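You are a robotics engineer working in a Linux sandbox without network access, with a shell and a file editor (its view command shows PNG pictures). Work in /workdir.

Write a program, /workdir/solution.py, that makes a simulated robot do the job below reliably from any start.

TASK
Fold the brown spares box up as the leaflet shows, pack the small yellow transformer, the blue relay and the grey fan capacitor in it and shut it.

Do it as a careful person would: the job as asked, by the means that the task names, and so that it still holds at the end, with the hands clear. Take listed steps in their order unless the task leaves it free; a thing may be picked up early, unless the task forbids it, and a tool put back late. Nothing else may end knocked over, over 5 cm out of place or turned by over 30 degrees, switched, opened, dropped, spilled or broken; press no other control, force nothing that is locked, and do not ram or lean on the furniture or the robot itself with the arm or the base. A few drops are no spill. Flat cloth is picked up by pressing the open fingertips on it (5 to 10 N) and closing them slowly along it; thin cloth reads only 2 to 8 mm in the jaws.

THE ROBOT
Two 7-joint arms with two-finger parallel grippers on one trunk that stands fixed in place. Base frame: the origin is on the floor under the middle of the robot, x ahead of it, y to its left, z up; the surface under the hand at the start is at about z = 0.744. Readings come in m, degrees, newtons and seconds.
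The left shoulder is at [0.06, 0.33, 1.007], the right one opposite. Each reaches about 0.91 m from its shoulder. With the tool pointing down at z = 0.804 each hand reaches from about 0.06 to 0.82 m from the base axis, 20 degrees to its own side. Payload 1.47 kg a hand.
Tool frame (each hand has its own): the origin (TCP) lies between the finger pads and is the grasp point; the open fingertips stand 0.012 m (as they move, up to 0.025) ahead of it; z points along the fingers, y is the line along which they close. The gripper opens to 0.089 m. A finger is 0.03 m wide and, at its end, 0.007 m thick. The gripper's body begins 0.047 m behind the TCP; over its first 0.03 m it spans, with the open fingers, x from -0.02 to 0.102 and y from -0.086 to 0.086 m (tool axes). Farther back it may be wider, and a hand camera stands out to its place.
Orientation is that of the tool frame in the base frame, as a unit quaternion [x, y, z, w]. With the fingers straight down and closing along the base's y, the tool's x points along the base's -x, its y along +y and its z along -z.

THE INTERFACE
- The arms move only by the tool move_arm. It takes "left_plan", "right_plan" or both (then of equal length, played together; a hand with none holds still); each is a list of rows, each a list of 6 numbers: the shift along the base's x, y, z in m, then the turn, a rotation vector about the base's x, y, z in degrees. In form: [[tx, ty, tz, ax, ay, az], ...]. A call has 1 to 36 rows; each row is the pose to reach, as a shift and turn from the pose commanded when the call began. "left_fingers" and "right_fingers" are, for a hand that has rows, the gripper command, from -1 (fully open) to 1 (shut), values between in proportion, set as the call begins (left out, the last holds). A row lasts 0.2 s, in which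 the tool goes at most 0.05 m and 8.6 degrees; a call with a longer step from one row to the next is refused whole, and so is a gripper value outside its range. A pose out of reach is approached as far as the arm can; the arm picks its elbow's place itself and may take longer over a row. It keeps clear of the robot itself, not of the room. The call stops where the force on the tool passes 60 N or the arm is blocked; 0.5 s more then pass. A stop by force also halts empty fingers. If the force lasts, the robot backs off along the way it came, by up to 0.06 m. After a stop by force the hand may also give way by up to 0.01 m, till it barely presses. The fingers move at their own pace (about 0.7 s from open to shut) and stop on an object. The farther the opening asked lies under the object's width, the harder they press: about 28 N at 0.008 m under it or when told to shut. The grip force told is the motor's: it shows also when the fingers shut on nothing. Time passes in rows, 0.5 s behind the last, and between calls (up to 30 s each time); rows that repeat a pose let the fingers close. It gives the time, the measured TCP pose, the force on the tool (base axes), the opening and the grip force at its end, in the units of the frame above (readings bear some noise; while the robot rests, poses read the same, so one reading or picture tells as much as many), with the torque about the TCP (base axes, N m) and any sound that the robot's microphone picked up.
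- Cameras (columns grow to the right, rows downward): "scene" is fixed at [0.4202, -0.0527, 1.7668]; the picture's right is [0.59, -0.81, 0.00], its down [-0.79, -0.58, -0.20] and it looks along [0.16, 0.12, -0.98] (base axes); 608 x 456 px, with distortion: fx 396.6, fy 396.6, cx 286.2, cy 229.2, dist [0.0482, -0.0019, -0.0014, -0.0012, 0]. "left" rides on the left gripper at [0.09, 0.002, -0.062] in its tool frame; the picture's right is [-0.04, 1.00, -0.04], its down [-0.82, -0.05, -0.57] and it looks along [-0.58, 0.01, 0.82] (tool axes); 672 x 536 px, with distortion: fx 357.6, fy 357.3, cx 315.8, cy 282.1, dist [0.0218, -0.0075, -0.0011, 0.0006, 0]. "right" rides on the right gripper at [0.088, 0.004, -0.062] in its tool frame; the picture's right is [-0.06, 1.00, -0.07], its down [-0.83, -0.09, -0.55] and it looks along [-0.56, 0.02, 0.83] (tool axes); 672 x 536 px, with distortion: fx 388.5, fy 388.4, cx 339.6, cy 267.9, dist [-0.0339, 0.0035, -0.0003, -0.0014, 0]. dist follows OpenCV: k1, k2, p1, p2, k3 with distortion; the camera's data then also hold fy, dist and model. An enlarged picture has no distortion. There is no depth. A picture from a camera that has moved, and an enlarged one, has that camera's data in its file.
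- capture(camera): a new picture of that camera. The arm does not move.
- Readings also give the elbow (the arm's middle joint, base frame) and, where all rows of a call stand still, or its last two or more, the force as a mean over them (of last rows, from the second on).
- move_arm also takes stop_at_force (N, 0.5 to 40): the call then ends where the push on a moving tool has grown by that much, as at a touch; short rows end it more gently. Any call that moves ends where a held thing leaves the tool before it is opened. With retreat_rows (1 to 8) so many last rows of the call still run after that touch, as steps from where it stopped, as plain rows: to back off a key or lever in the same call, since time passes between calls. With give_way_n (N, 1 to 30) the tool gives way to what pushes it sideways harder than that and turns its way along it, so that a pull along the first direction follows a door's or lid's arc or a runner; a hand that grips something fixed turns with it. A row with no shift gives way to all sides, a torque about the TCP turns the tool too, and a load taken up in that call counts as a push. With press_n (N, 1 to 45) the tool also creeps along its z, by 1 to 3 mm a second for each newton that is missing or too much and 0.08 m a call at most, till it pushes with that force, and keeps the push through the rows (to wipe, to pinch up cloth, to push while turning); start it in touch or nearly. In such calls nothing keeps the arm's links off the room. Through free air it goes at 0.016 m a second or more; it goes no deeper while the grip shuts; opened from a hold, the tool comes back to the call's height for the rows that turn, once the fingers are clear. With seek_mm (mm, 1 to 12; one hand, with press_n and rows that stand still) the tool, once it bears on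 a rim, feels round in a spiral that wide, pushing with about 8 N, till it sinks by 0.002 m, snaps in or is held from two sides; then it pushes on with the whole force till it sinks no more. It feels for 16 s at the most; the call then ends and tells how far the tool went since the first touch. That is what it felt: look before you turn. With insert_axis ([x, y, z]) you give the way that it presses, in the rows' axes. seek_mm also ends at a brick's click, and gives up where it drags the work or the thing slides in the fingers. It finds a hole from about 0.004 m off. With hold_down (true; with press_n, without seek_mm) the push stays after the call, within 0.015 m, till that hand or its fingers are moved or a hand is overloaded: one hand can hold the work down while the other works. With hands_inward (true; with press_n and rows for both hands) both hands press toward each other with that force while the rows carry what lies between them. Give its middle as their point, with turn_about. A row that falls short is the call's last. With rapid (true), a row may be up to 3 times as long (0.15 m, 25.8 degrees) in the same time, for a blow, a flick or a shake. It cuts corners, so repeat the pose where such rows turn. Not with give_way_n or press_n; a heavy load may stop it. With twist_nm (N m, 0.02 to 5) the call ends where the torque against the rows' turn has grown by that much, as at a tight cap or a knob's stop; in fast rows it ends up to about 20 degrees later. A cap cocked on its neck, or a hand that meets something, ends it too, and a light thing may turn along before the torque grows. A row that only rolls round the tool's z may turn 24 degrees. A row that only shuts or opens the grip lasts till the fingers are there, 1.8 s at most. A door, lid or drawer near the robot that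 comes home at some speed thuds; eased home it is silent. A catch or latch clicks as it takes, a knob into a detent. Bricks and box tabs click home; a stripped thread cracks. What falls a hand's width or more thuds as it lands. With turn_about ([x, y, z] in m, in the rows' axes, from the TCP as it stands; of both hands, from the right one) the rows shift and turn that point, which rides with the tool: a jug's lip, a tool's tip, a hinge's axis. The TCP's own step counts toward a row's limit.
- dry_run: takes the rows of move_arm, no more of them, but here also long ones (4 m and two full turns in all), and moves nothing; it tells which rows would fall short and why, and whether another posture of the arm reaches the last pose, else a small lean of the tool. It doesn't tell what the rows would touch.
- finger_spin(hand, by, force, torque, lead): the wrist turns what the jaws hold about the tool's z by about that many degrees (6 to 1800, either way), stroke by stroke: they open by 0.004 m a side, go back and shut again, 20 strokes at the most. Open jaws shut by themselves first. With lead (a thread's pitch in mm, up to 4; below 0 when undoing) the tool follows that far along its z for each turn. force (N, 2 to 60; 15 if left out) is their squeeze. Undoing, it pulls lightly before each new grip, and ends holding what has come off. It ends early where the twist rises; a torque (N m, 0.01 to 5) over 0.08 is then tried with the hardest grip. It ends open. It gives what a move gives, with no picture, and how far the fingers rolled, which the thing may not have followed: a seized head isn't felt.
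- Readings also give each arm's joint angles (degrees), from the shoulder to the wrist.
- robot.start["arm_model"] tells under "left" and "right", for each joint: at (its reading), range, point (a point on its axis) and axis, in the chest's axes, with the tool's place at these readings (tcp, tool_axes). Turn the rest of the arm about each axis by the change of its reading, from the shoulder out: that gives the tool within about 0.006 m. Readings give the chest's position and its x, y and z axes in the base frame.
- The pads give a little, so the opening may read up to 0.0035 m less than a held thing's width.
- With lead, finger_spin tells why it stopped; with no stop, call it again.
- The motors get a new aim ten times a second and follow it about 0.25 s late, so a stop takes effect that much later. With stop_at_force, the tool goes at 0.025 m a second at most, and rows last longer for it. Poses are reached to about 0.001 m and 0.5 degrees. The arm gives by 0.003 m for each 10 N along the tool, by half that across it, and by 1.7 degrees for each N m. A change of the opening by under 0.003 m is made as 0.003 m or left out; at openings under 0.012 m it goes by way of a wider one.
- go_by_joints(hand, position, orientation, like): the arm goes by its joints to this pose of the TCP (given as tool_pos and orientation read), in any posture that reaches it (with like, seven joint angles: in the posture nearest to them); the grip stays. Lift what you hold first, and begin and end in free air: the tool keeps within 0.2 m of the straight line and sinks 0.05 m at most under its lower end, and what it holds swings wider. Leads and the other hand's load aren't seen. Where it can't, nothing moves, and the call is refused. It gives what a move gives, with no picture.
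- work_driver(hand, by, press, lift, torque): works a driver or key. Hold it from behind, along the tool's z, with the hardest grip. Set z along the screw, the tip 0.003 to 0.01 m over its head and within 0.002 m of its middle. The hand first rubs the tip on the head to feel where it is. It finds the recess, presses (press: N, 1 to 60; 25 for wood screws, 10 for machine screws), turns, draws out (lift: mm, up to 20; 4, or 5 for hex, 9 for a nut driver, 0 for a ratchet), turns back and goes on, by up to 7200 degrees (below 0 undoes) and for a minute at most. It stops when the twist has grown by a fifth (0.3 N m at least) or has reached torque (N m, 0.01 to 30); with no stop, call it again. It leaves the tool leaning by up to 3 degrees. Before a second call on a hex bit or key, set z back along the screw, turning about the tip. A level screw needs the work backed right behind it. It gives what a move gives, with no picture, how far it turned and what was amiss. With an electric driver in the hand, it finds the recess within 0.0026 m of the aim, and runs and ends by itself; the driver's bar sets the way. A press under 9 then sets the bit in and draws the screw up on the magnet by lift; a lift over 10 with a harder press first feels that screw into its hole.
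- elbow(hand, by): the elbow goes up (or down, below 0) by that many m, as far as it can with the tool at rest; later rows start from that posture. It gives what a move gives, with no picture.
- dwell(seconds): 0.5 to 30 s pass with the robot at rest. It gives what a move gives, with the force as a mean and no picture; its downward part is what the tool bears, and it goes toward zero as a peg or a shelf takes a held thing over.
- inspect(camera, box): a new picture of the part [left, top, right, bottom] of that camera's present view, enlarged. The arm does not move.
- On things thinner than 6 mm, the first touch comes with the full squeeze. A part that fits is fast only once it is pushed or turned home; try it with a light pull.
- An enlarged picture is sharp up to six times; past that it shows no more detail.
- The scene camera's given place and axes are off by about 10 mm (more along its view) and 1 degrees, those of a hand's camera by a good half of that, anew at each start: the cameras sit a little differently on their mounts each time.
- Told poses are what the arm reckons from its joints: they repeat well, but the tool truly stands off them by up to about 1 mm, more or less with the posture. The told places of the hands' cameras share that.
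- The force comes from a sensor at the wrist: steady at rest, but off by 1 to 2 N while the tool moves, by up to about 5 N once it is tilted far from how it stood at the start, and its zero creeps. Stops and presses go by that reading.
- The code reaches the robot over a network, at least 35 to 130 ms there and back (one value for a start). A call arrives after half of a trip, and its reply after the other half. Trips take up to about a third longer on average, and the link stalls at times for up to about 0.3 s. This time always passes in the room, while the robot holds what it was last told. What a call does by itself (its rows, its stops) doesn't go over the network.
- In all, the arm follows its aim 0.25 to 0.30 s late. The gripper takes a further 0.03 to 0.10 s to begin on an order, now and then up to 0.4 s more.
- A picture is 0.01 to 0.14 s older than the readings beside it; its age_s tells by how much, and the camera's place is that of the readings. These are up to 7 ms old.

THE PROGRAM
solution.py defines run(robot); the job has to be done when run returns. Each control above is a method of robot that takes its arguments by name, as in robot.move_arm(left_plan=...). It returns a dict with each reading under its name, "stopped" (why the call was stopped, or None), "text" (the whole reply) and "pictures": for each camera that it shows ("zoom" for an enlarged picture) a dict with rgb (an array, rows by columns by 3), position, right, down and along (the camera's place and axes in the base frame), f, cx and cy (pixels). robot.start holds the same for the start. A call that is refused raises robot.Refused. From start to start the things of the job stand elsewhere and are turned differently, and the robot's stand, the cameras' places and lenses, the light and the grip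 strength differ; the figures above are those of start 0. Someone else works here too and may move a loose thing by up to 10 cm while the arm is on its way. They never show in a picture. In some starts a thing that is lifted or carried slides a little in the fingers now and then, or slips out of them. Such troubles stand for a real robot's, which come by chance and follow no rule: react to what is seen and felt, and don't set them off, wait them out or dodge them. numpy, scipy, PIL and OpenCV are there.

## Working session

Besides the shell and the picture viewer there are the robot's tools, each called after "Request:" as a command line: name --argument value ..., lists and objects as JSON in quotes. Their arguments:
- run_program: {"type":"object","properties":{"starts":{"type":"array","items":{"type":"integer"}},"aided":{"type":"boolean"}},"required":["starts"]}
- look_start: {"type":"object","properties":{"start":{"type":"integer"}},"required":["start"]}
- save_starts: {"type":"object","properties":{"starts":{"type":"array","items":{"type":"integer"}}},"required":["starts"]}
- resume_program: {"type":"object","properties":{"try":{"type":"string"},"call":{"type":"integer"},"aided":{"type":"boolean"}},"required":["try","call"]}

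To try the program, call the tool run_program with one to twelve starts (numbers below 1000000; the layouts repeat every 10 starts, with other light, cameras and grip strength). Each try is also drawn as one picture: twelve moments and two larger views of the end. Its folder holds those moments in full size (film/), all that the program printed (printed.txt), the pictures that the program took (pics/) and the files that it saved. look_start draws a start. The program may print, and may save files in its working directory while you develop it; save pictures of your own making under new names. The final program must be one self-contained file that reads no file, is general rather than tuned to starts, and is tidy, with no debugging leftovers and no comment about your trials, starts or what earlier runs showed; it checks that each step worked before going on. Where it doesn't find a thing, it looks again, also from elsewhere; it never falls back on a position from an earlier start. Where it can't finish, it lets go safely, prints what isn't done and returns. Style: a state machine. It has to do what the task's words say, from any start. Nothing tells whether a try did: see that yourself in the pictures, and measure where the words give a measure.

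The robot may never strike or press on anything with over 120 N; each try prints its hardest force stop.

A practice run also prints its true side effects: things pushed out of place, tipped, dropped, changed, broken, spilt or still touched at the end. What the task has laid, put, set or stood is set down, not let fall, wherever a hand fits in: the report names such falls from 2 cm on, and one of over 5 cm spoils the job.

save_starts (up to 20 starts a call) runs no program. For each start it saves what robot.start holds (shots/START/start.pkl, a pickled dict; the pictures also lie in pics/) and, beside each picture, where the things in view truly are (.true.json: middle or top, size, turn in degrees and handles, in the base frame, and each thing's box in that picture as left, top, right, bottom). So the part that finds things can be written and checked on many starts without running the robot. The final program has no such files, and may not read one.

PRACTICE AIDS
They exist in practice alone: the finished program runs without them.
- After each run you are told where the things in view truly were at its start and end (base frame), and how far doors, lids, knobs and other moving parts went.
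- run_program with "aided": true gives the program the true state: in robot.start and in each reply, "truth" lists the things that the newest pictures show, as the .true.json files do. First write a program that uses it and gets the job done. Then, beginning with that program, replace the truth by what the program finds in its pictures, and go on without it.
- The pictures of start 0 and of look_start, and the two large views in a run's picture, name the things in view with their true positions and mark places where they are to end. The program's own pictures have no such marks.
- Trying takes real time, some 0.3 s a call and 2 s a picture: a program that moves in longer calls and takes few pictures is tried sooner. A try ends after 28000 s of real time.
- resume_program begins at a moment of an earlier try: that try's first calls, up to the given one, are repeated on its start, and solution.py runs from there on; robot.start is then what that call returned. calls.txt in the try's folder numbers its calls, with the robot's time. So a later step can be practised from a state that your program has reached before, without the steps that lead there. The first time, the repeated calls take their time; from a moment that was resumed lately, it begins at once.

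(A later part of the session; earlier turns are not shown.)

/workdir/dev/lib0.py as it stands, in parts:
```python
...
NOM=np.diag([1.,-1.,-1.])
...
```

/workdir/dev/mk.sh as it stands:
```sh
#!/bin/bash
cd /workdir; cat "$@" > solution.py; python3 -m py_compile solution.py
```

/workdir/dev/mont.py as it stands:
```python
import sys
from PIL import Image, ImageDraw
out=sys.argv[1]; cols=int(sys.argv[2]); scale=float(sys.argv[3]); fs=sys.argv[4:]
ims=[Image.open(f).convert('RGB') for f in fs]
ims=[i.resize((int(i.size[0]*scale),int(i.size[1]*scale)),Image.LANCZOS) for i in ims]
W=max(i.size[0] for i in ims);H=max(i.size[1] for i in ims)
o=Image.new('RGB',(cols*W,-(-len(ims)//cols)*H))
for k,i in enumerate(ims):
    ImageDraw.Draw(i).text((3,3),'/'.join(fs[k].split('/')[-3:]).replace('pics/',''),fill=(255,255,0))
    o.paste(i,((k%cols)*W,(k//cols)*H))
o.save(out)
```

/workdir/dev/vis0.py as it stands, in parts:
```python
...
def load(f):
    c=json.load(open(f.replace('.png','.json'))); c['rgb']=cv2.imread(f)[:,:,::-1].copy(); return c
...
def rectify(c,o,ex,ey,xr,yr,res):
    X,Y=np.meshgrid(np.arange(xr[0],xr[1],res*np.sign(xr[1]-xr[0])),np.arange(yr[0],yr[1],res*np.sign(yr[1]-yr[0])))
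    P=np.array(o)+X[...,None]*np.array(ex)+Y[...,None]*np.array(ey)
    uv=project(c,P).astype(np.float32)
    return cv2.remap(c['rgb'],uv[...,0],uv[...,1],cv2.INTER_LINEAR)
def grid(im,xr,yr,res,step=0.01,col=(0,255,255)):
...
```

```bash
cd /workdir
python3 - <<'EOF'
import sys,glob; sys.path.insert(0,'dev')
from vis0 import *
ims=[]
xr=(0.8,-0.5); yr=(1.1,0.35); res=0.0022
for i in range(10):
    im=rectify(load(f'shots/{i}/pics/000_scene.png'),[0,0,0.744],[0,1,0],[1,0,0],xr,yr,res)
    ims.append(grid(im,xr,yr,res,0.1))
ims+= [ims[0]*0]*2
cv2.imwrite('tmp/m.png',np.vstack([np.hstack(ims[i:i+3]) for i in range(0,12,3)])[:,:,::-1])
EOF
```

```text
(no output)
```

View /workdir/tmp/m.png

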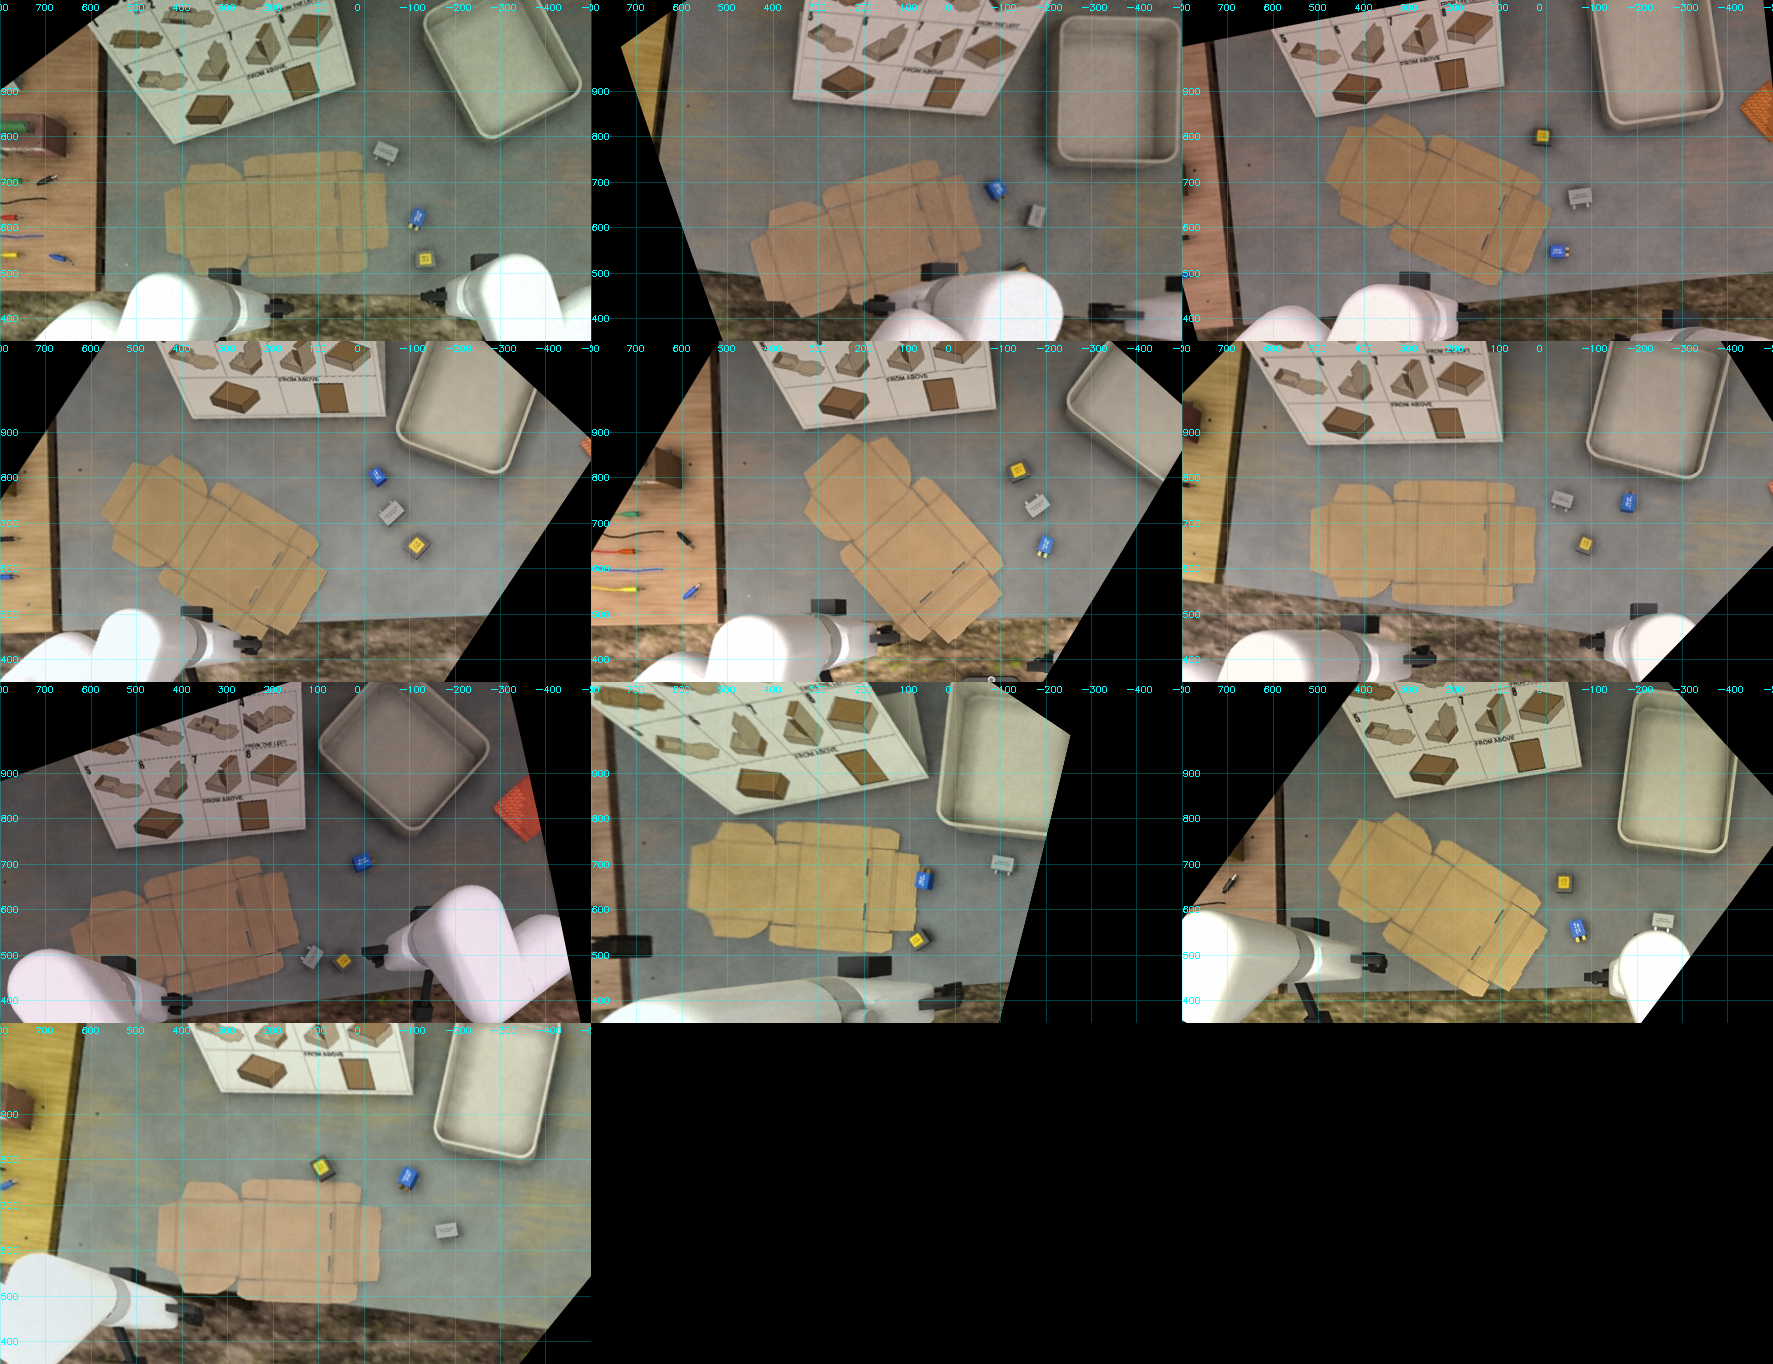

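```bash
cd /workdir
cat > dev/motion.py <<'EOF'
import numpy as np
import cv2
from scipy.spatial.transform import Rotation

HANDS = ("left", "right")
JAW_MAX = 0.0889
FINGER_HALF = 0.015
PAD = 0.0065
UPRIGHT = np.diag([1.0, -1.0, -1.0])


def turn(axis, degrees):
    return Rotation.from_euler(axis, degrees, degrees=True).as_matrix()


def attitude(camera, to_x=0.0, to_y=0.0):
    """Fingers down, camera at the azimuth `camera`, wrist leaning towards +x and +y."""
    return turn("y", to_x) @ turn("x", -to_y) @ turn("z", camera) @ UPRIGHT


def tip_ahead(opening):
    """How far the fingertips stand ahead of the TCP."""
    return np.sqrt(0.055 ** 2 - (0.0355 - (JAW_MAX - opening) / 2) ** 2) - 0.030


def cosd(a):
    return np.cos(np.radians(a))


def sind(a):
    return np.sin(np.radians(a))


def sweep(first, last, step):
    return np.linspace(first, last, int(np.ceil(abs(last - first) / step)) + 1)


class Trouble(Exception):
    """A step did not go as planned."""


class Arms:
    """Moves both hands through absolute poses (position, rotation matrix)."""

    def __init__(self, robot):
        self.robot = robot
        self.reading = robot.start
        self.aim = {hand: self.pose(hand) for hand in HANDS}

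    def pose(self, hand):
        return (np.array(self.reading[hand + "_tool_pos"]),
                Rotation.from_quat(self.reading[hand + "_orientation"]).as_matrix())

    def force(self, hand):
        return np.array(self.reading.get(hand + "_mean force", self.reading[hand + "_wrist_force"]))

    def opening(self, hand):
        return self.reading[hand + "_gripper_width"]

    def _rows(self, ways, step, angle):
        rows = {hand: [self.aim[hand]] for hand in ways}
        for i in range(max(map(len, ways.values()))):
            legs = {}
            for hand, way in ways.items():
                (p0, r0), (p1, r1) = rows[hand][-1], way[min(i, len(way) - 1)]
                legs[hand] = p0, r0, p1 - p0, Rotation.from_matrix(r1 @ r0.T).as_rotvec()
            count = int(np.ceil(max(max(np.linalg.norm(d) / step, np.degrees(np.linalg.norm(v)) / angle, 1)
                                    for _, _, d, v in legs.values()) - 1e-6))
            for hand, (p0, r0, d, v) in legs.items():
                rows[hand] += [(p0 + d * k / count, Rotation.from_rotvec(v * k / count).as_matrix() @ r0)
                               for k in range(1, count + 1)]
        return {hand: poses[1:] for hand, poses in rows.items()}

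    def move(self, ways, jaws=None, step=0.04, angle=8.0, **options):
        """Leads each hand through its poses. Returns why it was stopped, or None."""
        rows = self._rows(ways, step, angle)
        for hand, opening in (jaws or {}).items():
            options[hand + "_fingers"] = float(np.clip(1 - 2 * opening / JAW_MAX, -1, 1))
        for first in range(0, max(map(len, rows.values())), 36):
            plans = {}
            for hand, poses in rows.items():
                p0, r0 = self.aim[hand]
                plans[hand + "_plan"] = [
                    np.r_[p - p0, Rotation.from_matrix(r @ r0.T).as_rotvec(degrees=True)].tolist()
                    for p, r in poses[first:first + 36]]
                self.aim[hand] = poses[first:first + 36][-1]
            self.reading = self.robot.move_arm(**plans, **options)
            if self.reading["stopped"]:
                for hand in rows:
                    self.aim[hand] = self.pose(hand)
                return self.reading["stopped"]
        return None

    def go(self, hand, way, jaw=None, **options):
        return self.move({hand: way}, None if jaw is None else {hand: jaw}, **options)

    def shift(self, hand, by, **options):
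        p, r = self.aim[hand]
        return self.go(hand, [(p + np.array(by), r)], **options)

    def set_jaw(self, hand, opening):
        return self.go(hand, [self.aim[hand]] * 2, jaw=opening)
EOF
cat > dev/dbg.py <<'EOF'
import pickle
np.set_printoptions(precision=4, suppress=True, linewidth=200)
SHORT={'left side':'LS','right side':'RS','left front ear':'LFE','right front ear':'RFE','left back ear':'LBE','right back ear':'RBE','front wall':'FW','wall top':'WT','inner wall':'IW','back wall':'BW','lid':'LID','lid flap':'FL','left lid wing':'LW','right lid wing':'RW'}
def truth(r):
    return {t['name'].replace('brown spares box ','').replace('brown spares ',''):t for t in r.get('truth',[])}
def log(*a):
    with open('log.txt','a') as f: print(*a,file=f)
class Spy:
    """Logs every call."""
    def __init__(s,robot):
        s._r=robot; s.start=robot.start; s.Refused=robot.Refused; s.n=0; s.last={}; s.now=robot.start; s.T=truth(robot.start)
    def __getattr__(s,name):
        def call(**kw):
            r=getattr(s._r,name)(**kw); s.n+=1; s.now=r; T=truth(r); s.T.update(T)
            o='%d %s t%.0f'%(s.n,name[:4]+''.join(h[0].upper() for h in ('left','right') if h+'_plan' in kw),r.get('time_s',-1))
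            cur={k:round(T[n]['now']) for n,k in SHORT.items() if n in T}
            if 'box' in T: cur['box']='(%d,%d,%d)y%gt%g'%(*np.round(np.array(T['box']['centre'])*1000),T['box']['yaw'],T['box']['tilt'])
            for k,v in cur.items():
                if s.last.get(k,0)!=v: o+=' %s%s'%(k,v)
            s.last.update(cur)
            for h in ('left','right'):
                f=r.get(h+'_mean force',r.get(h+'_wrist_force',[0,0,0]))
                if np.linalg.norm(f)>1.5: o+=' F%s(%.1f,%.1f,%.1f)'%(h[0],*f)
                if r.get(h+'_finger_force',0)>2 and r[h+'_gripper_width']>0.0003: o+=' G%s%.1f/%.0fN'%(h[0],r[h+'_gripper_width']*1000,r[h+'_finger_force'])
                if r.get(h+'_elbow',[0,0,2])[2]<1.0: o+=' ELBOW%s%.2f'%(h[0],r[h+'_elbow'][2])
            if r.get('stopped'): o+=' STOP '+r['stopped'][11:80]
            for k,v in r.items():
                if 'sound' in k or 'hear' in k or 'microph' in k: o+=' %s:%s'%(k,v)
                elif 'reach' in k or 'clear' in k: o+=' SHORT %s %s'%(k[0],str(v)[:130])
            log(o)
            with open('calls.pkl','ab') as f: pickle.dump((name,kw,{k:v for k,v in r.items() if k!='pictures'}),f)
            return r
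        return call
def true_pose(T):
    b=T['box']; yaw=b['yaw']; o=np.array(b['centre'])
    for n in ('back wall','front wall'):
        pass
    return o,yaw
def snap(robot,centre,half=0.17):
    c=SCENE if 'scene' not in robot.start['pictures'] else robot.start['pictures']['scene']
    if c is None: c=robot.capture(camera='scene')['pictures']['scene']; globals()['SCENE']=c
    d=np.array(centre)-c['position']; z=d@c['along']
    u=c['cx']+c['f']*(d@c['right'])/z; v=c['cy']+c['f']*(d@c['down'])/z; h=c['f']*half/z
    robot.inspect(camera='scene',box=[int(max(0,u-h*1.33)),int(max(0,v-h)),int(min(607,u+h*1.33)),int(min(455,v+h))])
SCENE=None
EOF
cat > dev/fold.py <<'EOF'
class Folder:
    def __init__(self, robot):
        self.robot = robot
        self.arms = Arms(robot)
        self.table = 0.7437
        self.edge = 0.455
        self.locate()

    def locate(self):
        o, yaw = true_pose(self.robot.T)
        self.place(o[0], o[1], yaw)

    def place(self, x, y, yaw):
        self.origin, self.yaw, self.axes = np.array([x, y, self.table]), yaw, turn("z", yaw)

    def at(self, point, att, jaw=0.0, finger=0, across=0.0):
        """Tool pose that puts a fingertip (finger +-1: that pad's edge; 0: midway) at a box-frame point."""
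        r = self.axes @ att
        return (self.origin + self.axes @ np.array(point) - r @ [across, finger * jaw / 2, tip_ahead(jaw)], r)

    def home(self):
        ways = {h: [(np.array([0.42, s * 0.24, 1.0]), turn("z", s * a) @ UPRIGHT) for a in (-90, 0)] for h, s in zip(HANDS, (1, -1))}
        self.arms.move(ways)

    def rest(self, hand):
        s = 1 if hand == "left" else -1
        self.arms.go(hand, [(np.array([0.42, s * 0.27 + 0.05, self.table + 0.22]), UPRIGHT)])

    def hold(self, hand, x, y, att, jaw, force=18):
        low = FINGER_HALF * np.sign(-att[2, 0]) * (abs(att[2, 0]) > 0.02)
        pose = lambda z: self.at((x, y, z), att, jaw, across=low)
        self.arms.go(hand, [pose(0.11), pose(0.03), pose(0.008), pose(0.004)], jaw=jaw)
        p0 = self.arms.pose(hand)[0]
        self.arms.go(hand, [self.arms.aim[hand]] * 6, press_n=force, hold_down=True, insert_axis=[0, 0, -1])
        log('  hold drift', (self.arms.pose(hand)[0] - p0) * 1000)

    def release(self, hand, by=0.1):
        self.arms.shift(hand, (0, 0, 0.025), step=0.008)
        self.arms.go(hand, [self.arms.aim[hand]])
        self.arms.aim[hand] = self.arms.pose(hand)
        self.arms.shift(hand, (0, 0, by))

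    def drag(self, hand, grip, camera, goals, jaw=0.05):
        att = attitude(camera)
        self.hold(hand, *grip, att, jaw, force=8)
        way = []
        for x, y, yaw in goals:
            o = np.array([x, y, 0]) - turn("z", yaw) @ [*grip, 0]
            self.place(o[0], o[1], yaw)
            way.append(self.at((*grip, 0.004), att, jaw))
        self.arms.go(hand, way, step=0.02, angle=6, press_n=8)
        self.release(hand)

    def fold_side(self, s, bend=137):
        hand, other = ("right", "left") if s > 0 else ("left", "right")
        self.hold(other, -s * 0.035, 0.04, attitude(90 + 90 * s), 0.04, force=20)
        self.locate()
        att, jaw = attitude(90, to_x=s * 40), 0.022
        def pose(a, r=0.038, y=-0.04):
            return self.at((s * (0.0865 + r * cosd(a) + 0.0015 * sind(a)), y, 0.0015 + r * sind(a) - 0.0015 * cosd(a)), att, jaw, finger=s)
        out = lambda x, z: self.at((s * x, -0.04, z), att, jaw, finger=s)
        self.arms.go(hand, [out(0.17, 0.08), out(0.17, -0.006), out(0.15, -0.008), out(0.135, -0.008)], jaw=jaw)
        ys = lambda a: np.interp(a, [20, 70], [-0.04, 0.02])
        self.arms.go(hand, [pose(a, np.interp(a, [-8, 30], [0.044, 0.038]), ys(a)) for a in sweep(-8, 45, 7)])
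        self.arms.go(hand, [pose(a, 0.038, ys(a)) for a in sweep(50, bend, 7)])
        self.arms.go(hand, [pose(a, np.interp(a, [60, 100], [0.046, 0.038]), 0.02) for a in sweep(bend, 60, 12)])
        self.arms.shift(hand, -0.07 * self.arms.aim[hand][1][:, 2] + [0, 0, 0.02])
        self.release(other)
EOF
cat > dev/e4.py <<'EOF'
def run(robot):
    robot=Spy(robot); f=Folder(robot)
    f.home()
    f.drag('left',(0,0.05),90,[(f.edge+0.05,0.2,2),(f.edge+0.05,0.12,-90)])
    f.locate(); f.rest('left'); snap(robot,f.origin,0.3)
    f.fold_side(1)
    f.rest('left'); snap(robot,f.origin)
    f.locate(); f.fold_side(-1)
    f.rest('left'); f.rest('right'); snap(robot,f.origin)
EOF
dev/mk.sh dev/motion.py dev/dbg.py dev/fold.py dev/e4.py
```

```text
(no output)
```

Request:
run_program --starts '[0]' --aided true

```text
start 0: the program ran to its end; ended at 78 s after 34 calls; force stops 0; side effects: none; picture: runs/013_start0/film.png
truly, at the start (base frame, m): brown spares box middle [0.628, 0.159, 0.745], turned 2.0 degrees; small yellow transformer middle [0.524, -0.102, 0.754], turned -86.0 degrees; brown spares box inside top [0.628, 0.161, 0.747], turned 2.0 degrees; blue relay middle [0.61, -0.086, 0.755], turned 155.0 degrees; grey fan capacitor middle [0.753, -0.02, 0.753], turned 65.0 degrees; brown spares box left side middle [0.517, 0.155, 0.745], turned to 0.0 degrees (shut 90.0, open 0.0); brown spares box left back ear middle [0.514, 0.255, 0.745], turned to 0.0 degrees (shut 90.0, open 0.0); brown spares box left front ear middle [0.521, 0.053, 0.745], turned to -0.0 degrees (shut 90.0, open 0.0); brown spares box left lid wing middle [0.521, 0.354, 0.745], turned to 0.0 degrees (shut 90.0, open 0.0); brown spares box back wall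 middle [0.624, 0.26, 0.745], turned to -0.0 degrees (shut 90.0, open 0.0); brown spares box inner wall middle [0.633, 0.004, 0.745], turned to 0.0 degrees (shut 90.0, open 0.0); brown spares box front wall middle [0.631, 0.058, 0.745], turned to -0.0 degrees (shut 90.0, open 0.0); brown spares box lid middle [0.621, 0.355, 0.745], turned to 0.0 degrees (shut 90.0, open 0.0); brown spares box wall top middle [0.632, 0.031, 0.745], turned to -0.0 degrees (shut 90.0, open 0.0); brown spares box lid flap middle [0.618, 0.446, 0.745], turned to 0.0 degrees (shut 90.0, open 0.0); brown spares box right side middle [0.738, 0.163, 0.745], turned to 0.0 degrees (shut 90.0, open 0.0)
truly, at the end (base frame, m): brown spares box middle [0.504, 0.099, 0.745], turned -23.0 degrees; small yellow transformer middle [0.525, -0.107, 0.754], turned -80.0 degrees; brown spares box inside top [0.505, 0.1, 0.747], turned -23.0 degrees; blue relay middle [0.61, -0.086, 0.755], turned 155.0 degrees; grey fan capacitor middle [0.753, -0.02, 0.753], turned 65.0 degrees; brown spares box inner wall middle [0.444, -0.044, 0.745], turned to 0.0 degrees (shut 90.0, open 0.0); brown spares box wall top middle [0.454, -0.019, 0.745], turned to 0.0 degrees (shut 90.0, open 0.0); brown spares box front wall middle [0.465, 0.006, 0.745], turned to 0.0 degrees (shut 90.0, open 0.0); brown spares box right front ear middle [0.566, -0.039, 0.745], turned to 0.0 degrees (shut 90.0, open 0.0); brown spares box left lid wing middle [0.49, 0.321, 0.745], turned to 0.0 degrees (shut 90.0, open 0.0); brown spares box left back ear middle [0.442, 0.234, 0.745], turned to 0.0 degrees (shut 90.0, open 0.0); brown spares box left front ear middle [0.363, 0.047, 0.745], turned to 0.0 degrees (shut 90.0, open 0.0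); brown spares box lid middle [0.581, 0.279, 0.745], turned to 0.0 degrees (shut 90.0, open 0.0); brown spares box left side middle [0.402, 0.142, 0.745], turned to 0.0 degrees (shut 90.0, open 0.0); brown spares box back wall middle [0.544, 0.191, 0.745], turned to -0.0 degrees (shut 90.0, open 0.0); brown spares box lid flap middle [0.616, 0.363, 0.745], turned to 0.0 degrees (shut 90.0, open 0.0)
truly, parts that move: brown spares box left side turns from 90 (shut) to 0 (open) degrees: 0 at the start, 0 to 0 on the way, 0 at the end; brown spares box left back ear turns from 90 (shut) to 0 (open) degrees: 0 at the start, 0 to 0 on the way, 0 at the end; brown spares box left front ear turns from 90 (shut) to 0 (open) degrees: -0 at the start, -0 to -0 on the way, 0 at the end; brown spares box left lid wing turns from 90 (shut) to 0 (open) degrees: 0 at the start, 0 to 0 on the way, 0 at the end; brown spares box back wall turns from 90 (shut) to 0 (open) degrees: -0 at the start, -0 to -0 on the way, -0 at the end; brown spares box inner wall turns from 90 (shut) to 0 (open) degrees: 0 at the start, 0 to 0 on the way, 0 at the end; brown spares box front wall turns from 90 (shut) to 0 (open) degrees: -0 at the start, -0 to 0.1 on the way, 0 at the end; brown spares box lid turns from 90 (shut) to 0 (open) degrees: 0 at the start, 0 to 0 on the way, 0 at the end
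```

```bash
cd /workdir; cat > dev/last.sh <<'EOF'
#!/bin/bash
cd /workdir; d=$(ls -d runs/* | tail -1); echo $d $(tail -1 $d/calls.txt); cat $d/log.txt
fs=$(ls $d/pics/*.png | grep -v '/000_' | tail -n ${1:-6}); [ -n "$fs" ] && python3 dev/mont.py tmp/m.png ${2:-3} ${3:-0.75} $fs
EOF
chmod +x dev/last.sh; dev/last.sh
```

```text
runs/013_start0 34 78.4 s inspect
1 moveLR t6 box(628,159,745)y2t0
2 moveL t9
3 moveL t11 box(629,159,745)y2t0 Fl(-1.4,0.0,6.9)
  hold drift [ 1.2 -0.4 -0.4]
4 moveL t16 box(507,101,745)y-23t0 Fl(-0.5,1.3,7.9)
5 moveL t18
6 moveL t19
7 moveL t20
8 moveL t22
9 insp t-1
10 moveL t29
11 moveL t31 box(509,101,745)y-23t0 Fl(-3.9,0.9,17.1) Gl41.6/4N
  hold drift [ 2.1  0.4 -0.8]
12 moveR t34 Fl(-4.6,1.1,20.8) Gl41.6/4N SHORT r row 9 (row 9: the arm is stretched; short by 0.025 m and 5.0 degrees)
13 moveR t36 Fl(-4.2,1.1,20.4) Gl41.6/4N SHORT r row 8 (row 8: the arm is stretched; short by 0.009 m and 0.0 degrees)
14 moveR t37 Fl(-4.2,1.2,20.5) Gl41.6/4N SHORT r row 2 (row 2: the arm is stretched; short by 0.011 m and 0.0 degrees)
15 moveR t38 Fl(-4.0,1.5,20.3) Gl41.6/4N SHORT r row 2 (row 2: the arm is stretched; short by 0.006 m and 0.0 degrees)
16 moveR t39 Fl(-3.6,1.2,19.9) Gl41.6/4N SHORT r row 1 (row 1: the arm is stretched; short by 0.026 m and 0.0 degrees)
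17 moveL t41 box(508,101,745)y-23t0 STOP row 4 (left hand): the held thing left the tool; the commanded pose i
18 moveL t42
19 moveL t43
20 moveL t48
21 insp t-1
22 moveR t52
23 moveR t54 box(507,101,745)y-23t0 Fr(0.5,0.9,4.1) Gr41.6/3N
  hold drift [  3.    4.4 -24.9]
24 moveL t58 Fr(-1.0,-0.4,20.4) Gr42.9/6N SHORT l row 10 (row 10: the arm would meet the robot's body; short by 0.015 m and 5.0 degrees)
25 moveL t60 Fr(-0.9,-0.5,20.3) Gr42.9/5N
26 moveL t64 Fr(-0.9,-0.4,20.3) Gr42.9/7N
27 moveL t66 Fr(-0.9,-0.5,20.2) Gr42.9/6N
28 moveL t68 Fr(-1.0,-0.3,20.4) Gr42.9/6N
29 moveR t70 box(504,99,745)y-23t0 STOP row 4 (right hand): the held thing left the tool; the commanded pose 
30 moveR t70
31 moveR t72
32 moveL t75
33 moveR t78
34 insp t-1
```

```bash
cd /workdir; cat > dev/calls.py <<'EOF'
import pickle,glob
def calls(d=None):
    d=d or sorted(glob.glob('/workdir/runs/*'))[-1]; out=[]
    with open(d+'/calls.pkl','rb') as f:
        while True:
            try: out.append(pickle.load(f))
            except EOFError: return out
EOF
python3 - <<'EOF'
import sys; sys.path.insert(0,'dev')
from calls import *
c=calls()
print(c[16][2]['stopped']); print(c[11][2]['stopped'],[ (k,v) for k,v in c[11][2].items() if 'reach' in k])
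for i in (2,3,10): print(c[i][2]['left_wrist_torque'],c[i][2]['left_orientation'],c[i][2]['left_joint angles'])
for i in (11,12,13): print(c[i][1]['right_plan'][-1][:3],len(c[i][1]['right_plan']),c[i][2]['right_tool_pos'],c[i][2]['right_joint angles'])
EOF
```

```text
stopped in row 4 (left hand): the held thing left the tool; the commanded pose is now the measured one
None [('right hand out of reach, approached as far as the arm can', 'row 9 (row 9: the arm is stretched; short by 0.025 m and 5.0 degrees)')]
[0.04, 0.12, 0.0] [0.695, 0.719, 0.0, 0.002] [28.9, 37.7, -19.3, 100.8, 17.0, 44.2, 93.0]
[0.11, 0.05, 0.14] [1.0, 0.003, 0.002, 0.001] [27.4, 22.8, -2.2, 123.3, 1.5, 33.7, 24.5]
[-0.07, 0.13, -0.04] [0.198, 0.98, -0.002, 0.001] [-88.9, -55.3, 105.9, 123.6, 66.5, 59.9, 136.0]
[0.20465190096129832, 0.24845426549894964, -0.23810750176691253] 15 [0.6153, -0.0446, 0.8743] [18.3, 70.1, -5.1, 24.6, 29.4, 109.1, -35.8]
[-0.007212190190106882, 0.035652204427573206, 0.03530939751330897] 9 [0.6059, -0.0261, 0.9025] [19.1, 68.6, -2.0, 22.9, 27.7, 110.7, -32.2]
[-0.03862890930562635, 0.04898781050004212, 0.0012035707214946845] 14 [0.6039, -0.0205, 0.9047] [19.4, 69.8, -1.7, 20.5, 27.8, 111.6, -31.2]
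```

```bash
cd /workdir; python3 - <<'EOF'
s=open('dev/motion.py').read()
a=s.index('    def move(self'); b=s.index('    def go(self')
s=s[:a]+'''    def move(self, ways, jaws=None, step=0.04, angle=8.0, carrying=False, **options):
        """Leads each hand through its poses. Returns why it was stopped, or None."""
        rows = self._rows(ways, step, angle)
        for hand, opening in (jaws or {}).items():
            options[hand + "_fingers"] = float(np.clip(1 - 2 * opening / JAW_MAX, -1, 1))
        while all(rows.values()):
            plans = {}
            for hand, poses in rows.items():
                p0, r0 = self.aim[hand]
                plans[hand + "_plan"] = [
                    np.r_[p - p0, Rotation.from_matrix(r @ r0.T).as_rotvec(degrees=True)].tolist()
                    for p, r in poses[:36]]
            self.reading = self.robot.move_arm(**plans, **options)
            why = self.reading["stopped"]
            short = [f"{key}: {value}" for key, value in self.reading.items() if "out of reach" in key]
            for hand, poses in rows.items():
                self.aim[hand] = self.pose(hand) if why or short else poses[:36][-1]
            if short:
                raise Trouble(short[0])
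            if why and "left the tool" in why and not carrying:
                # Empty fingers that come off the card are reported as a lost load.
                done = int(re.search(r"row (\\d+)", why).group(1)) - 1
                rows = self._rows({hand: poses[min(done, len(poses) - 1):] for hand, poses in rows.items()},
                                  step, angle)
            elif why:
                return why
            else:
                rows = {hand: poses[36:] for hand, poses in rows.items()}
        return None

'''+s[b:]
s=s.replace('import numpy as np\nimport cv2','import re\n\nimport cv2\nimport numpy as np')
s=s.replace('class Trouble','''def spare_reach(hand, pose):
    """How much the arm could still stretch at this pose."""
    p, r = pose
    to_shoulder = SHOULDER[hand] - (p - 0.247 * r[:, 2])
    along = to_shoulder @ r[:, 2]
    return 0.649 - np.hypot(along, np.linalg.norm(to_shoulder - along * r[:, 2]) - 0.076)


class Trouble''').replace('JAW_MAX =','SHOULDER = {"left": np.array([0.06, 0.33, 1.007]), "right": np.array([0.06, -0.33, 1.007])}\nJAW_MAX =')
open('dev/motion.py','w').write(s)
s=open('dev/fold.py').read()
s=s.replace('jaw=0.05):\n        att = attitude(camera)\n        self.hold(hand, *grip, att, jaw, force=8)','jaw=0.07):\n        att = attitude(camera)\n        self.hold(hand, *grip, att, jaw, force=12)').replace('press_n=8','press_n=12')
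s+='''
    def part_pose(self, xy, z, r, jaw):
        low = FINGER_HALF * abs(r[2, 0])
        return (np.array([xy[0], xy[1], self.table + z + low]) - r[:, 2] * tip_ahead(jaw), r)

    def grip_attitude(self, hand, xy, closing):
        """Least lean about the closing line with which the hand reaches the place."""
        camera = (closing + 90 + 90) % 180 - 90
        for lean in (0, 10, -10, 20, -20, 30, -30, 38, -38):
            for cam in (camera, camera - 180 * np.sign(camera)):
                r = turn("z", cam) @ turn("y", lean) @ UPRIGHT
                if lean <= 10 and abs(cam) < 135 and spare_reach(hand, self.part_pose(xy, 0.05, r, 0.04)) > 0.02:
                    return r
        raise Trouble("out of reach")

    def pick(self, name):
        t = self.robot.T[name]
        closing = t["yaw"] + (0 if "capac" in name else 90)
        width = t["size"][0 if "capac" in name else 1]
        r = self.grip_attitude("right", t["centre"], closing)
        pose = lambda z: self.part_pose(t["centre"], z, r, width)
        self.arms.go("right", [pose(0.06), pose(0.02), pose(0.004)], jaw=width + 0.02)
        self.arms.set_jaw("right", width - 0.01)
        self.arms.go("right", [pose(0.034)])
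        return r, width

    def park(self, name, xy):
        r, width = self.pick(name)
        r = turn("z", -np.degrees(np.arctan2(r[1, 0], r[0, 0]))) @ r
        pose = lambda z: self.part_pose(xy, z, r, width)
        self.arms.go("right", [pose(0.034), pose(0.008), pose(0.004)])
        self.arms.set_jaw("right", width + 0.02)
        self.arms.go("right", [pose(0.06)])
'''
open('dev/fold.py','w').write(s)
EOF
cat > dev/e4.py <<'EOF'
def run(robot):
    robot=Spy(robot); f=Folder(robot)
    f.home()
    for n,y in (('small yellow transformer',-0.40),('blue relay',-0.32),('grey fan capacitor',-0.24)): f.park(n,(f.edge+0.08,y))
    f.rest('right')
    f.drag('left',(0,0.06),0,[(f.edge+0.06,0.2,2),(f.edge+0.06,0.08,-90)])
    f.locate(); f.rest('left'); snap(robot,f.origin,0.3)
    f.fold_side(1)
    f.rest('left'); snap(robot,f.origin)
    f.locate(); f.fold_side(-1)
    f.rest('left'); f.rest('right'); snap(robot,f.origin)
EOF
dev/mk.sh dev/motion.py dev/dbg.py dev/fold.py dev/e4.py
```

```text
(no output)
```

Request:
run_program --starts '[0]' --aided true

```text
start 0: the program crashed; ended at 77 s after 36 calls; force stops 0; side effects: spares is still touched; picture: runs/014_start0/film.png
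truly, at the start (base frame, m): brown spares box middle [0.628, 0.159, 0.745], turned 2.0 degrees; small yellow transformer middle [0.524, -0.102, 0.754], turned -86.0 degrees; brown spares box inside top [0.628, 0.161, 0.747], turned 2.0 degrees; blue relay middle [0.61, -0.086, 0.755], turned 155.0 degrees; grey fan capacitor middle [0.753, -0.02, 0.753], turned 65.0 degrees; brown spares box left side middle [0.517, 0.155, 0.745], turned to 0.0 degrees (shut 90.0, open 0.0); brown spares box left back ear middle [0.514, 0.255, 0.745], turned to 0.0 degrees (shut 90.0, open 0.0); brown spares box left front ear middle [0.521, 0.053, 0.745], turned to -0.0 degrees (shut 90.0, open 0.0); brown spares box left lid wing middle [0.521, 0.354, 0.745], turned to 0.0 degrees (shut 90.0, open 0.0); brown spares box back wall middle [0.624, 0.26, 0.745], turned to -0.0 degrees (shut 90.0, open 0.0); brown spares box inner wall middle [0.633, 0.004, 0.745], turned to 0.0 degrees (shut 90.0, open 0.0); brown spares box front wall middle [0.631, 0.058, 0.745], turned to -0.0 degrees (shut 90.0, open 0.0); brown spares box lid middle [0.621, 0.355, 0.745], turned to 0.0 degrees (shut 90.0, open 0.0); brown spares box wall top middle [0.632, 0.031, 0.745], turned to -0.0 degrees (shut 90.0, open 0.0); brown spares box lid flap middle [0.618, 0.446, 0.745], turned to 0.0 degrees (shut 90.0, open 0.0); brown spares box right side middle [0.738, 0.163, 0.745], turned to 0.0 degrees (shut 90.0, open 0.0)
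truly, at the end (base frame, m): brown spares box middle [0.498, 0.052, 0.745], turned -38.0 degrees; small yellow transformer middle [0.534, -0.4, 0.754], turned 0.0 degrees; brown spares box inside top [0.499, 0.054, 0.747], turned -38.0 degrees; blue relay middle [0.535, -0.32, 0.755], turned 180.0 degrees; grey fan capacitor middle [0.534, -0.241, 0.753], turned 90.0 degrees; brown spares box back wall middle [0.56, 0.132, 0.745], turned to 0.0 degrees (shut 90.0, open 0.0); brown spares box left side middle [0.411, 0.12, 0.745], turned to 0.0 degrees (shut 90.0, open 0.0); brown spares box left back ear middle [0.472, 0.199, 0.745], turned to 0.1 degrees (shut 90.0, open 0.0); brown spares box right side middle [0.585, -0.016, 0.745], turned to -0.0 degrees (shut 90.0, open 0.0); brown spares box right back ear middle [0.647, 0.063, 0.745], turned to 0.0 degrees (shut 90.0, open 0.0); brown spares box front wall middle [0.436, -0.027, 0.745], turned to 0.0 degrees (shut 90.0, open 0.0); brown spares box right front ear middle [0.522, -0.097, 0.745], turned to 0.0 degrees (shut 90.0, open 0.0); brown spares box lid middle [0.618, 0.207, 0.745], turned to -0.0 degrees (shut 90.0, open 0.0); brown spares box left front ear middle [0.348, 0.039, 0.745], turned to 0.0 degrees (shut 90.0, open 0.0); brown spares box wall top middle [0.419, -0.049, 0.745], turned to -0.0 degrees (shut 90.0, open 0.0); brown spares box left lid wing middle [0.541, 0.271, 0.745], turned to 0.0 degrees (shut 90.0, open 0.0)
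truly, parts that move: brown spares box left side turns from 90 (shut) to 0 (open) degrees: 0 at the start, 0 to 0 on the way, 0 at the end; brown spares box left back ear turns from 90 (shut) to 0 (open) degrees: 0 at the start, 0 to 0.1 on the way, 0.1 at the end; brown spares box left front ear turns from 90 (shut) to 0 (open) degrees: -0 at the start, -0 to -0 on the way, 0 at the end; brown spares box left lid wing turns from 90 (shut) to 0 (open) degrees: 0 at the start, 0 to 0 on the way, 0 at the end; brown spares box back wall turns from 90 (shut) to 0 (open) degrees: -0 at the start, -0 to -0 on the way, 0 at the end; brown spares box inner wall turns from 90 (shut) to 0 (open) degrees: 0 at the start, 0 to 0 on the way, -0 at the end; brown spares box front wall turns from 90 (shut) to 0 (open) degrees: -0 at the start, -0 to -0 on the way, 0 at the end; brown spares box lid turns from 90 (shut) to 0 (open) degrees: 0 at the start, 0 to 0 on the way, -0 at the end
Traceback (most recent call last):
  File "solution.py", line 277, in run
    f.fold_side(1)
    ~~~~~~~~~~~^^^
  File "solution.py", line 235, in fold_side
    self.arms.shift(hand, -0.07 * self.arms.aim[hand][1][:, 2] + [0, 0, 0.02])
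    ~~~~~~~~~~~~~~~^^^^^^^^^^^^^^^^^^^^^^^^^^^^^^^^^^^^^^^^^^^^^^^^^^^^^^^^^^^
  File "solution.py", line 120, in shift
    return self.go(hand, [(p + np.array(by), r)], **options)
           ~~~~~~~^^^^^^^^^^^^^^^^^^^^^^^^^^^^^^^^^^^^^^^^^^
  File "solution.py", line 116, in go
    return self.move({hand: way}, None if jaw is None else {hand: jaw}, **options)
           ~~~~~~~~~^^^^^^^^^^^^^^^^^^^^^^^^^^^^^^^^^^^^^^^^^^^^^^^^^^^^^^^^^^^^^^
  File "solution.py", line 103, in move
    raise Trouble(short[0])
<run_path>.Trouble: right hand out of reach, approached as far as the arm can: row 2 (row 2: the arm is stretched; short by 0.016 m and 0.0 degrees)
```

```bash
cd /workdir; dev/last.sh
```

```text
runs/014_start0 36 77.2 s move_arm
1 moveLR t6 box(628,159,745)y2t0
2 moveR t9
3 moveR t10 Gr36.0/26N
4 moveR t11 Fr(0.2,-0.1,-2.0) Gr36.0/27N
5 moveR t14 Gr36.0/27N
6 moveR t16
7 moveR t17
8 moveR t20
9 moveR t21 Gr28.4/27N
10 moveR t22 Gr28.4/28N
11 moveR t25 Gr28.4/28N
12 moveR t26
13 moveR t27
14 moveR t30
15 moveR t32 Gr48.5/23N
16 moveR t33 Fr(0.0,0.0,-1.8) Gr48.5/23N
17 moveR t35 Fr(-0.1,-0.1,1.6) Gr48.5/23N
18 moveR t37
19 moveR t38
20 moveR t39
21 moveL t42
22 moveL t44 box(630,158,745)y2t0 Fl(-2.5,0.9,10.0) Gl71.6/4N
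  hold drift [ 2.1 -0.6 -1.3]
23 moveL t49 box(494,55,745)y-38t0 Fl(-0.2,2.1,7.5) Gl74.2/3N
24 moveL t51 box(494,54,745)y-38t0 STOP row 4 (left hand): the held thing left the tool; the commanded pose i
25 moveL t52
26 moveL t53
27 moveL t54
28 moveL t57
29 insp t-1
30 moveL t62
31 moveL t64 box(497,53,745)y-38t0 Fl(-3.3,2.1,16.1) Gl40.9/3N
  hold drift [ 3.1 -2.4 -1.5]
32 moveR t68 box(498,52,745)y-38t0 Fl(-2.8,1.9,19.0) Gl40.9/4N Fr(2.8,-1.9,4.6)
33 moveR t70 Fl(-2.7,1.8,18.4) Gl40.9/4N
34 moveR t74 Fl(-2.4,1.7,18.5) Gl40.9/3N
35 moveR t76 Fl(-2.7,1.6,18.8) Gl40.9/4N
36 moveR t77 Fl(-2.5,1.6,18.4) Gl40.9/3N SHORT r row 2 (row 2: the arm is stretched; short by 0.016 m and 0.0 degrees)
```

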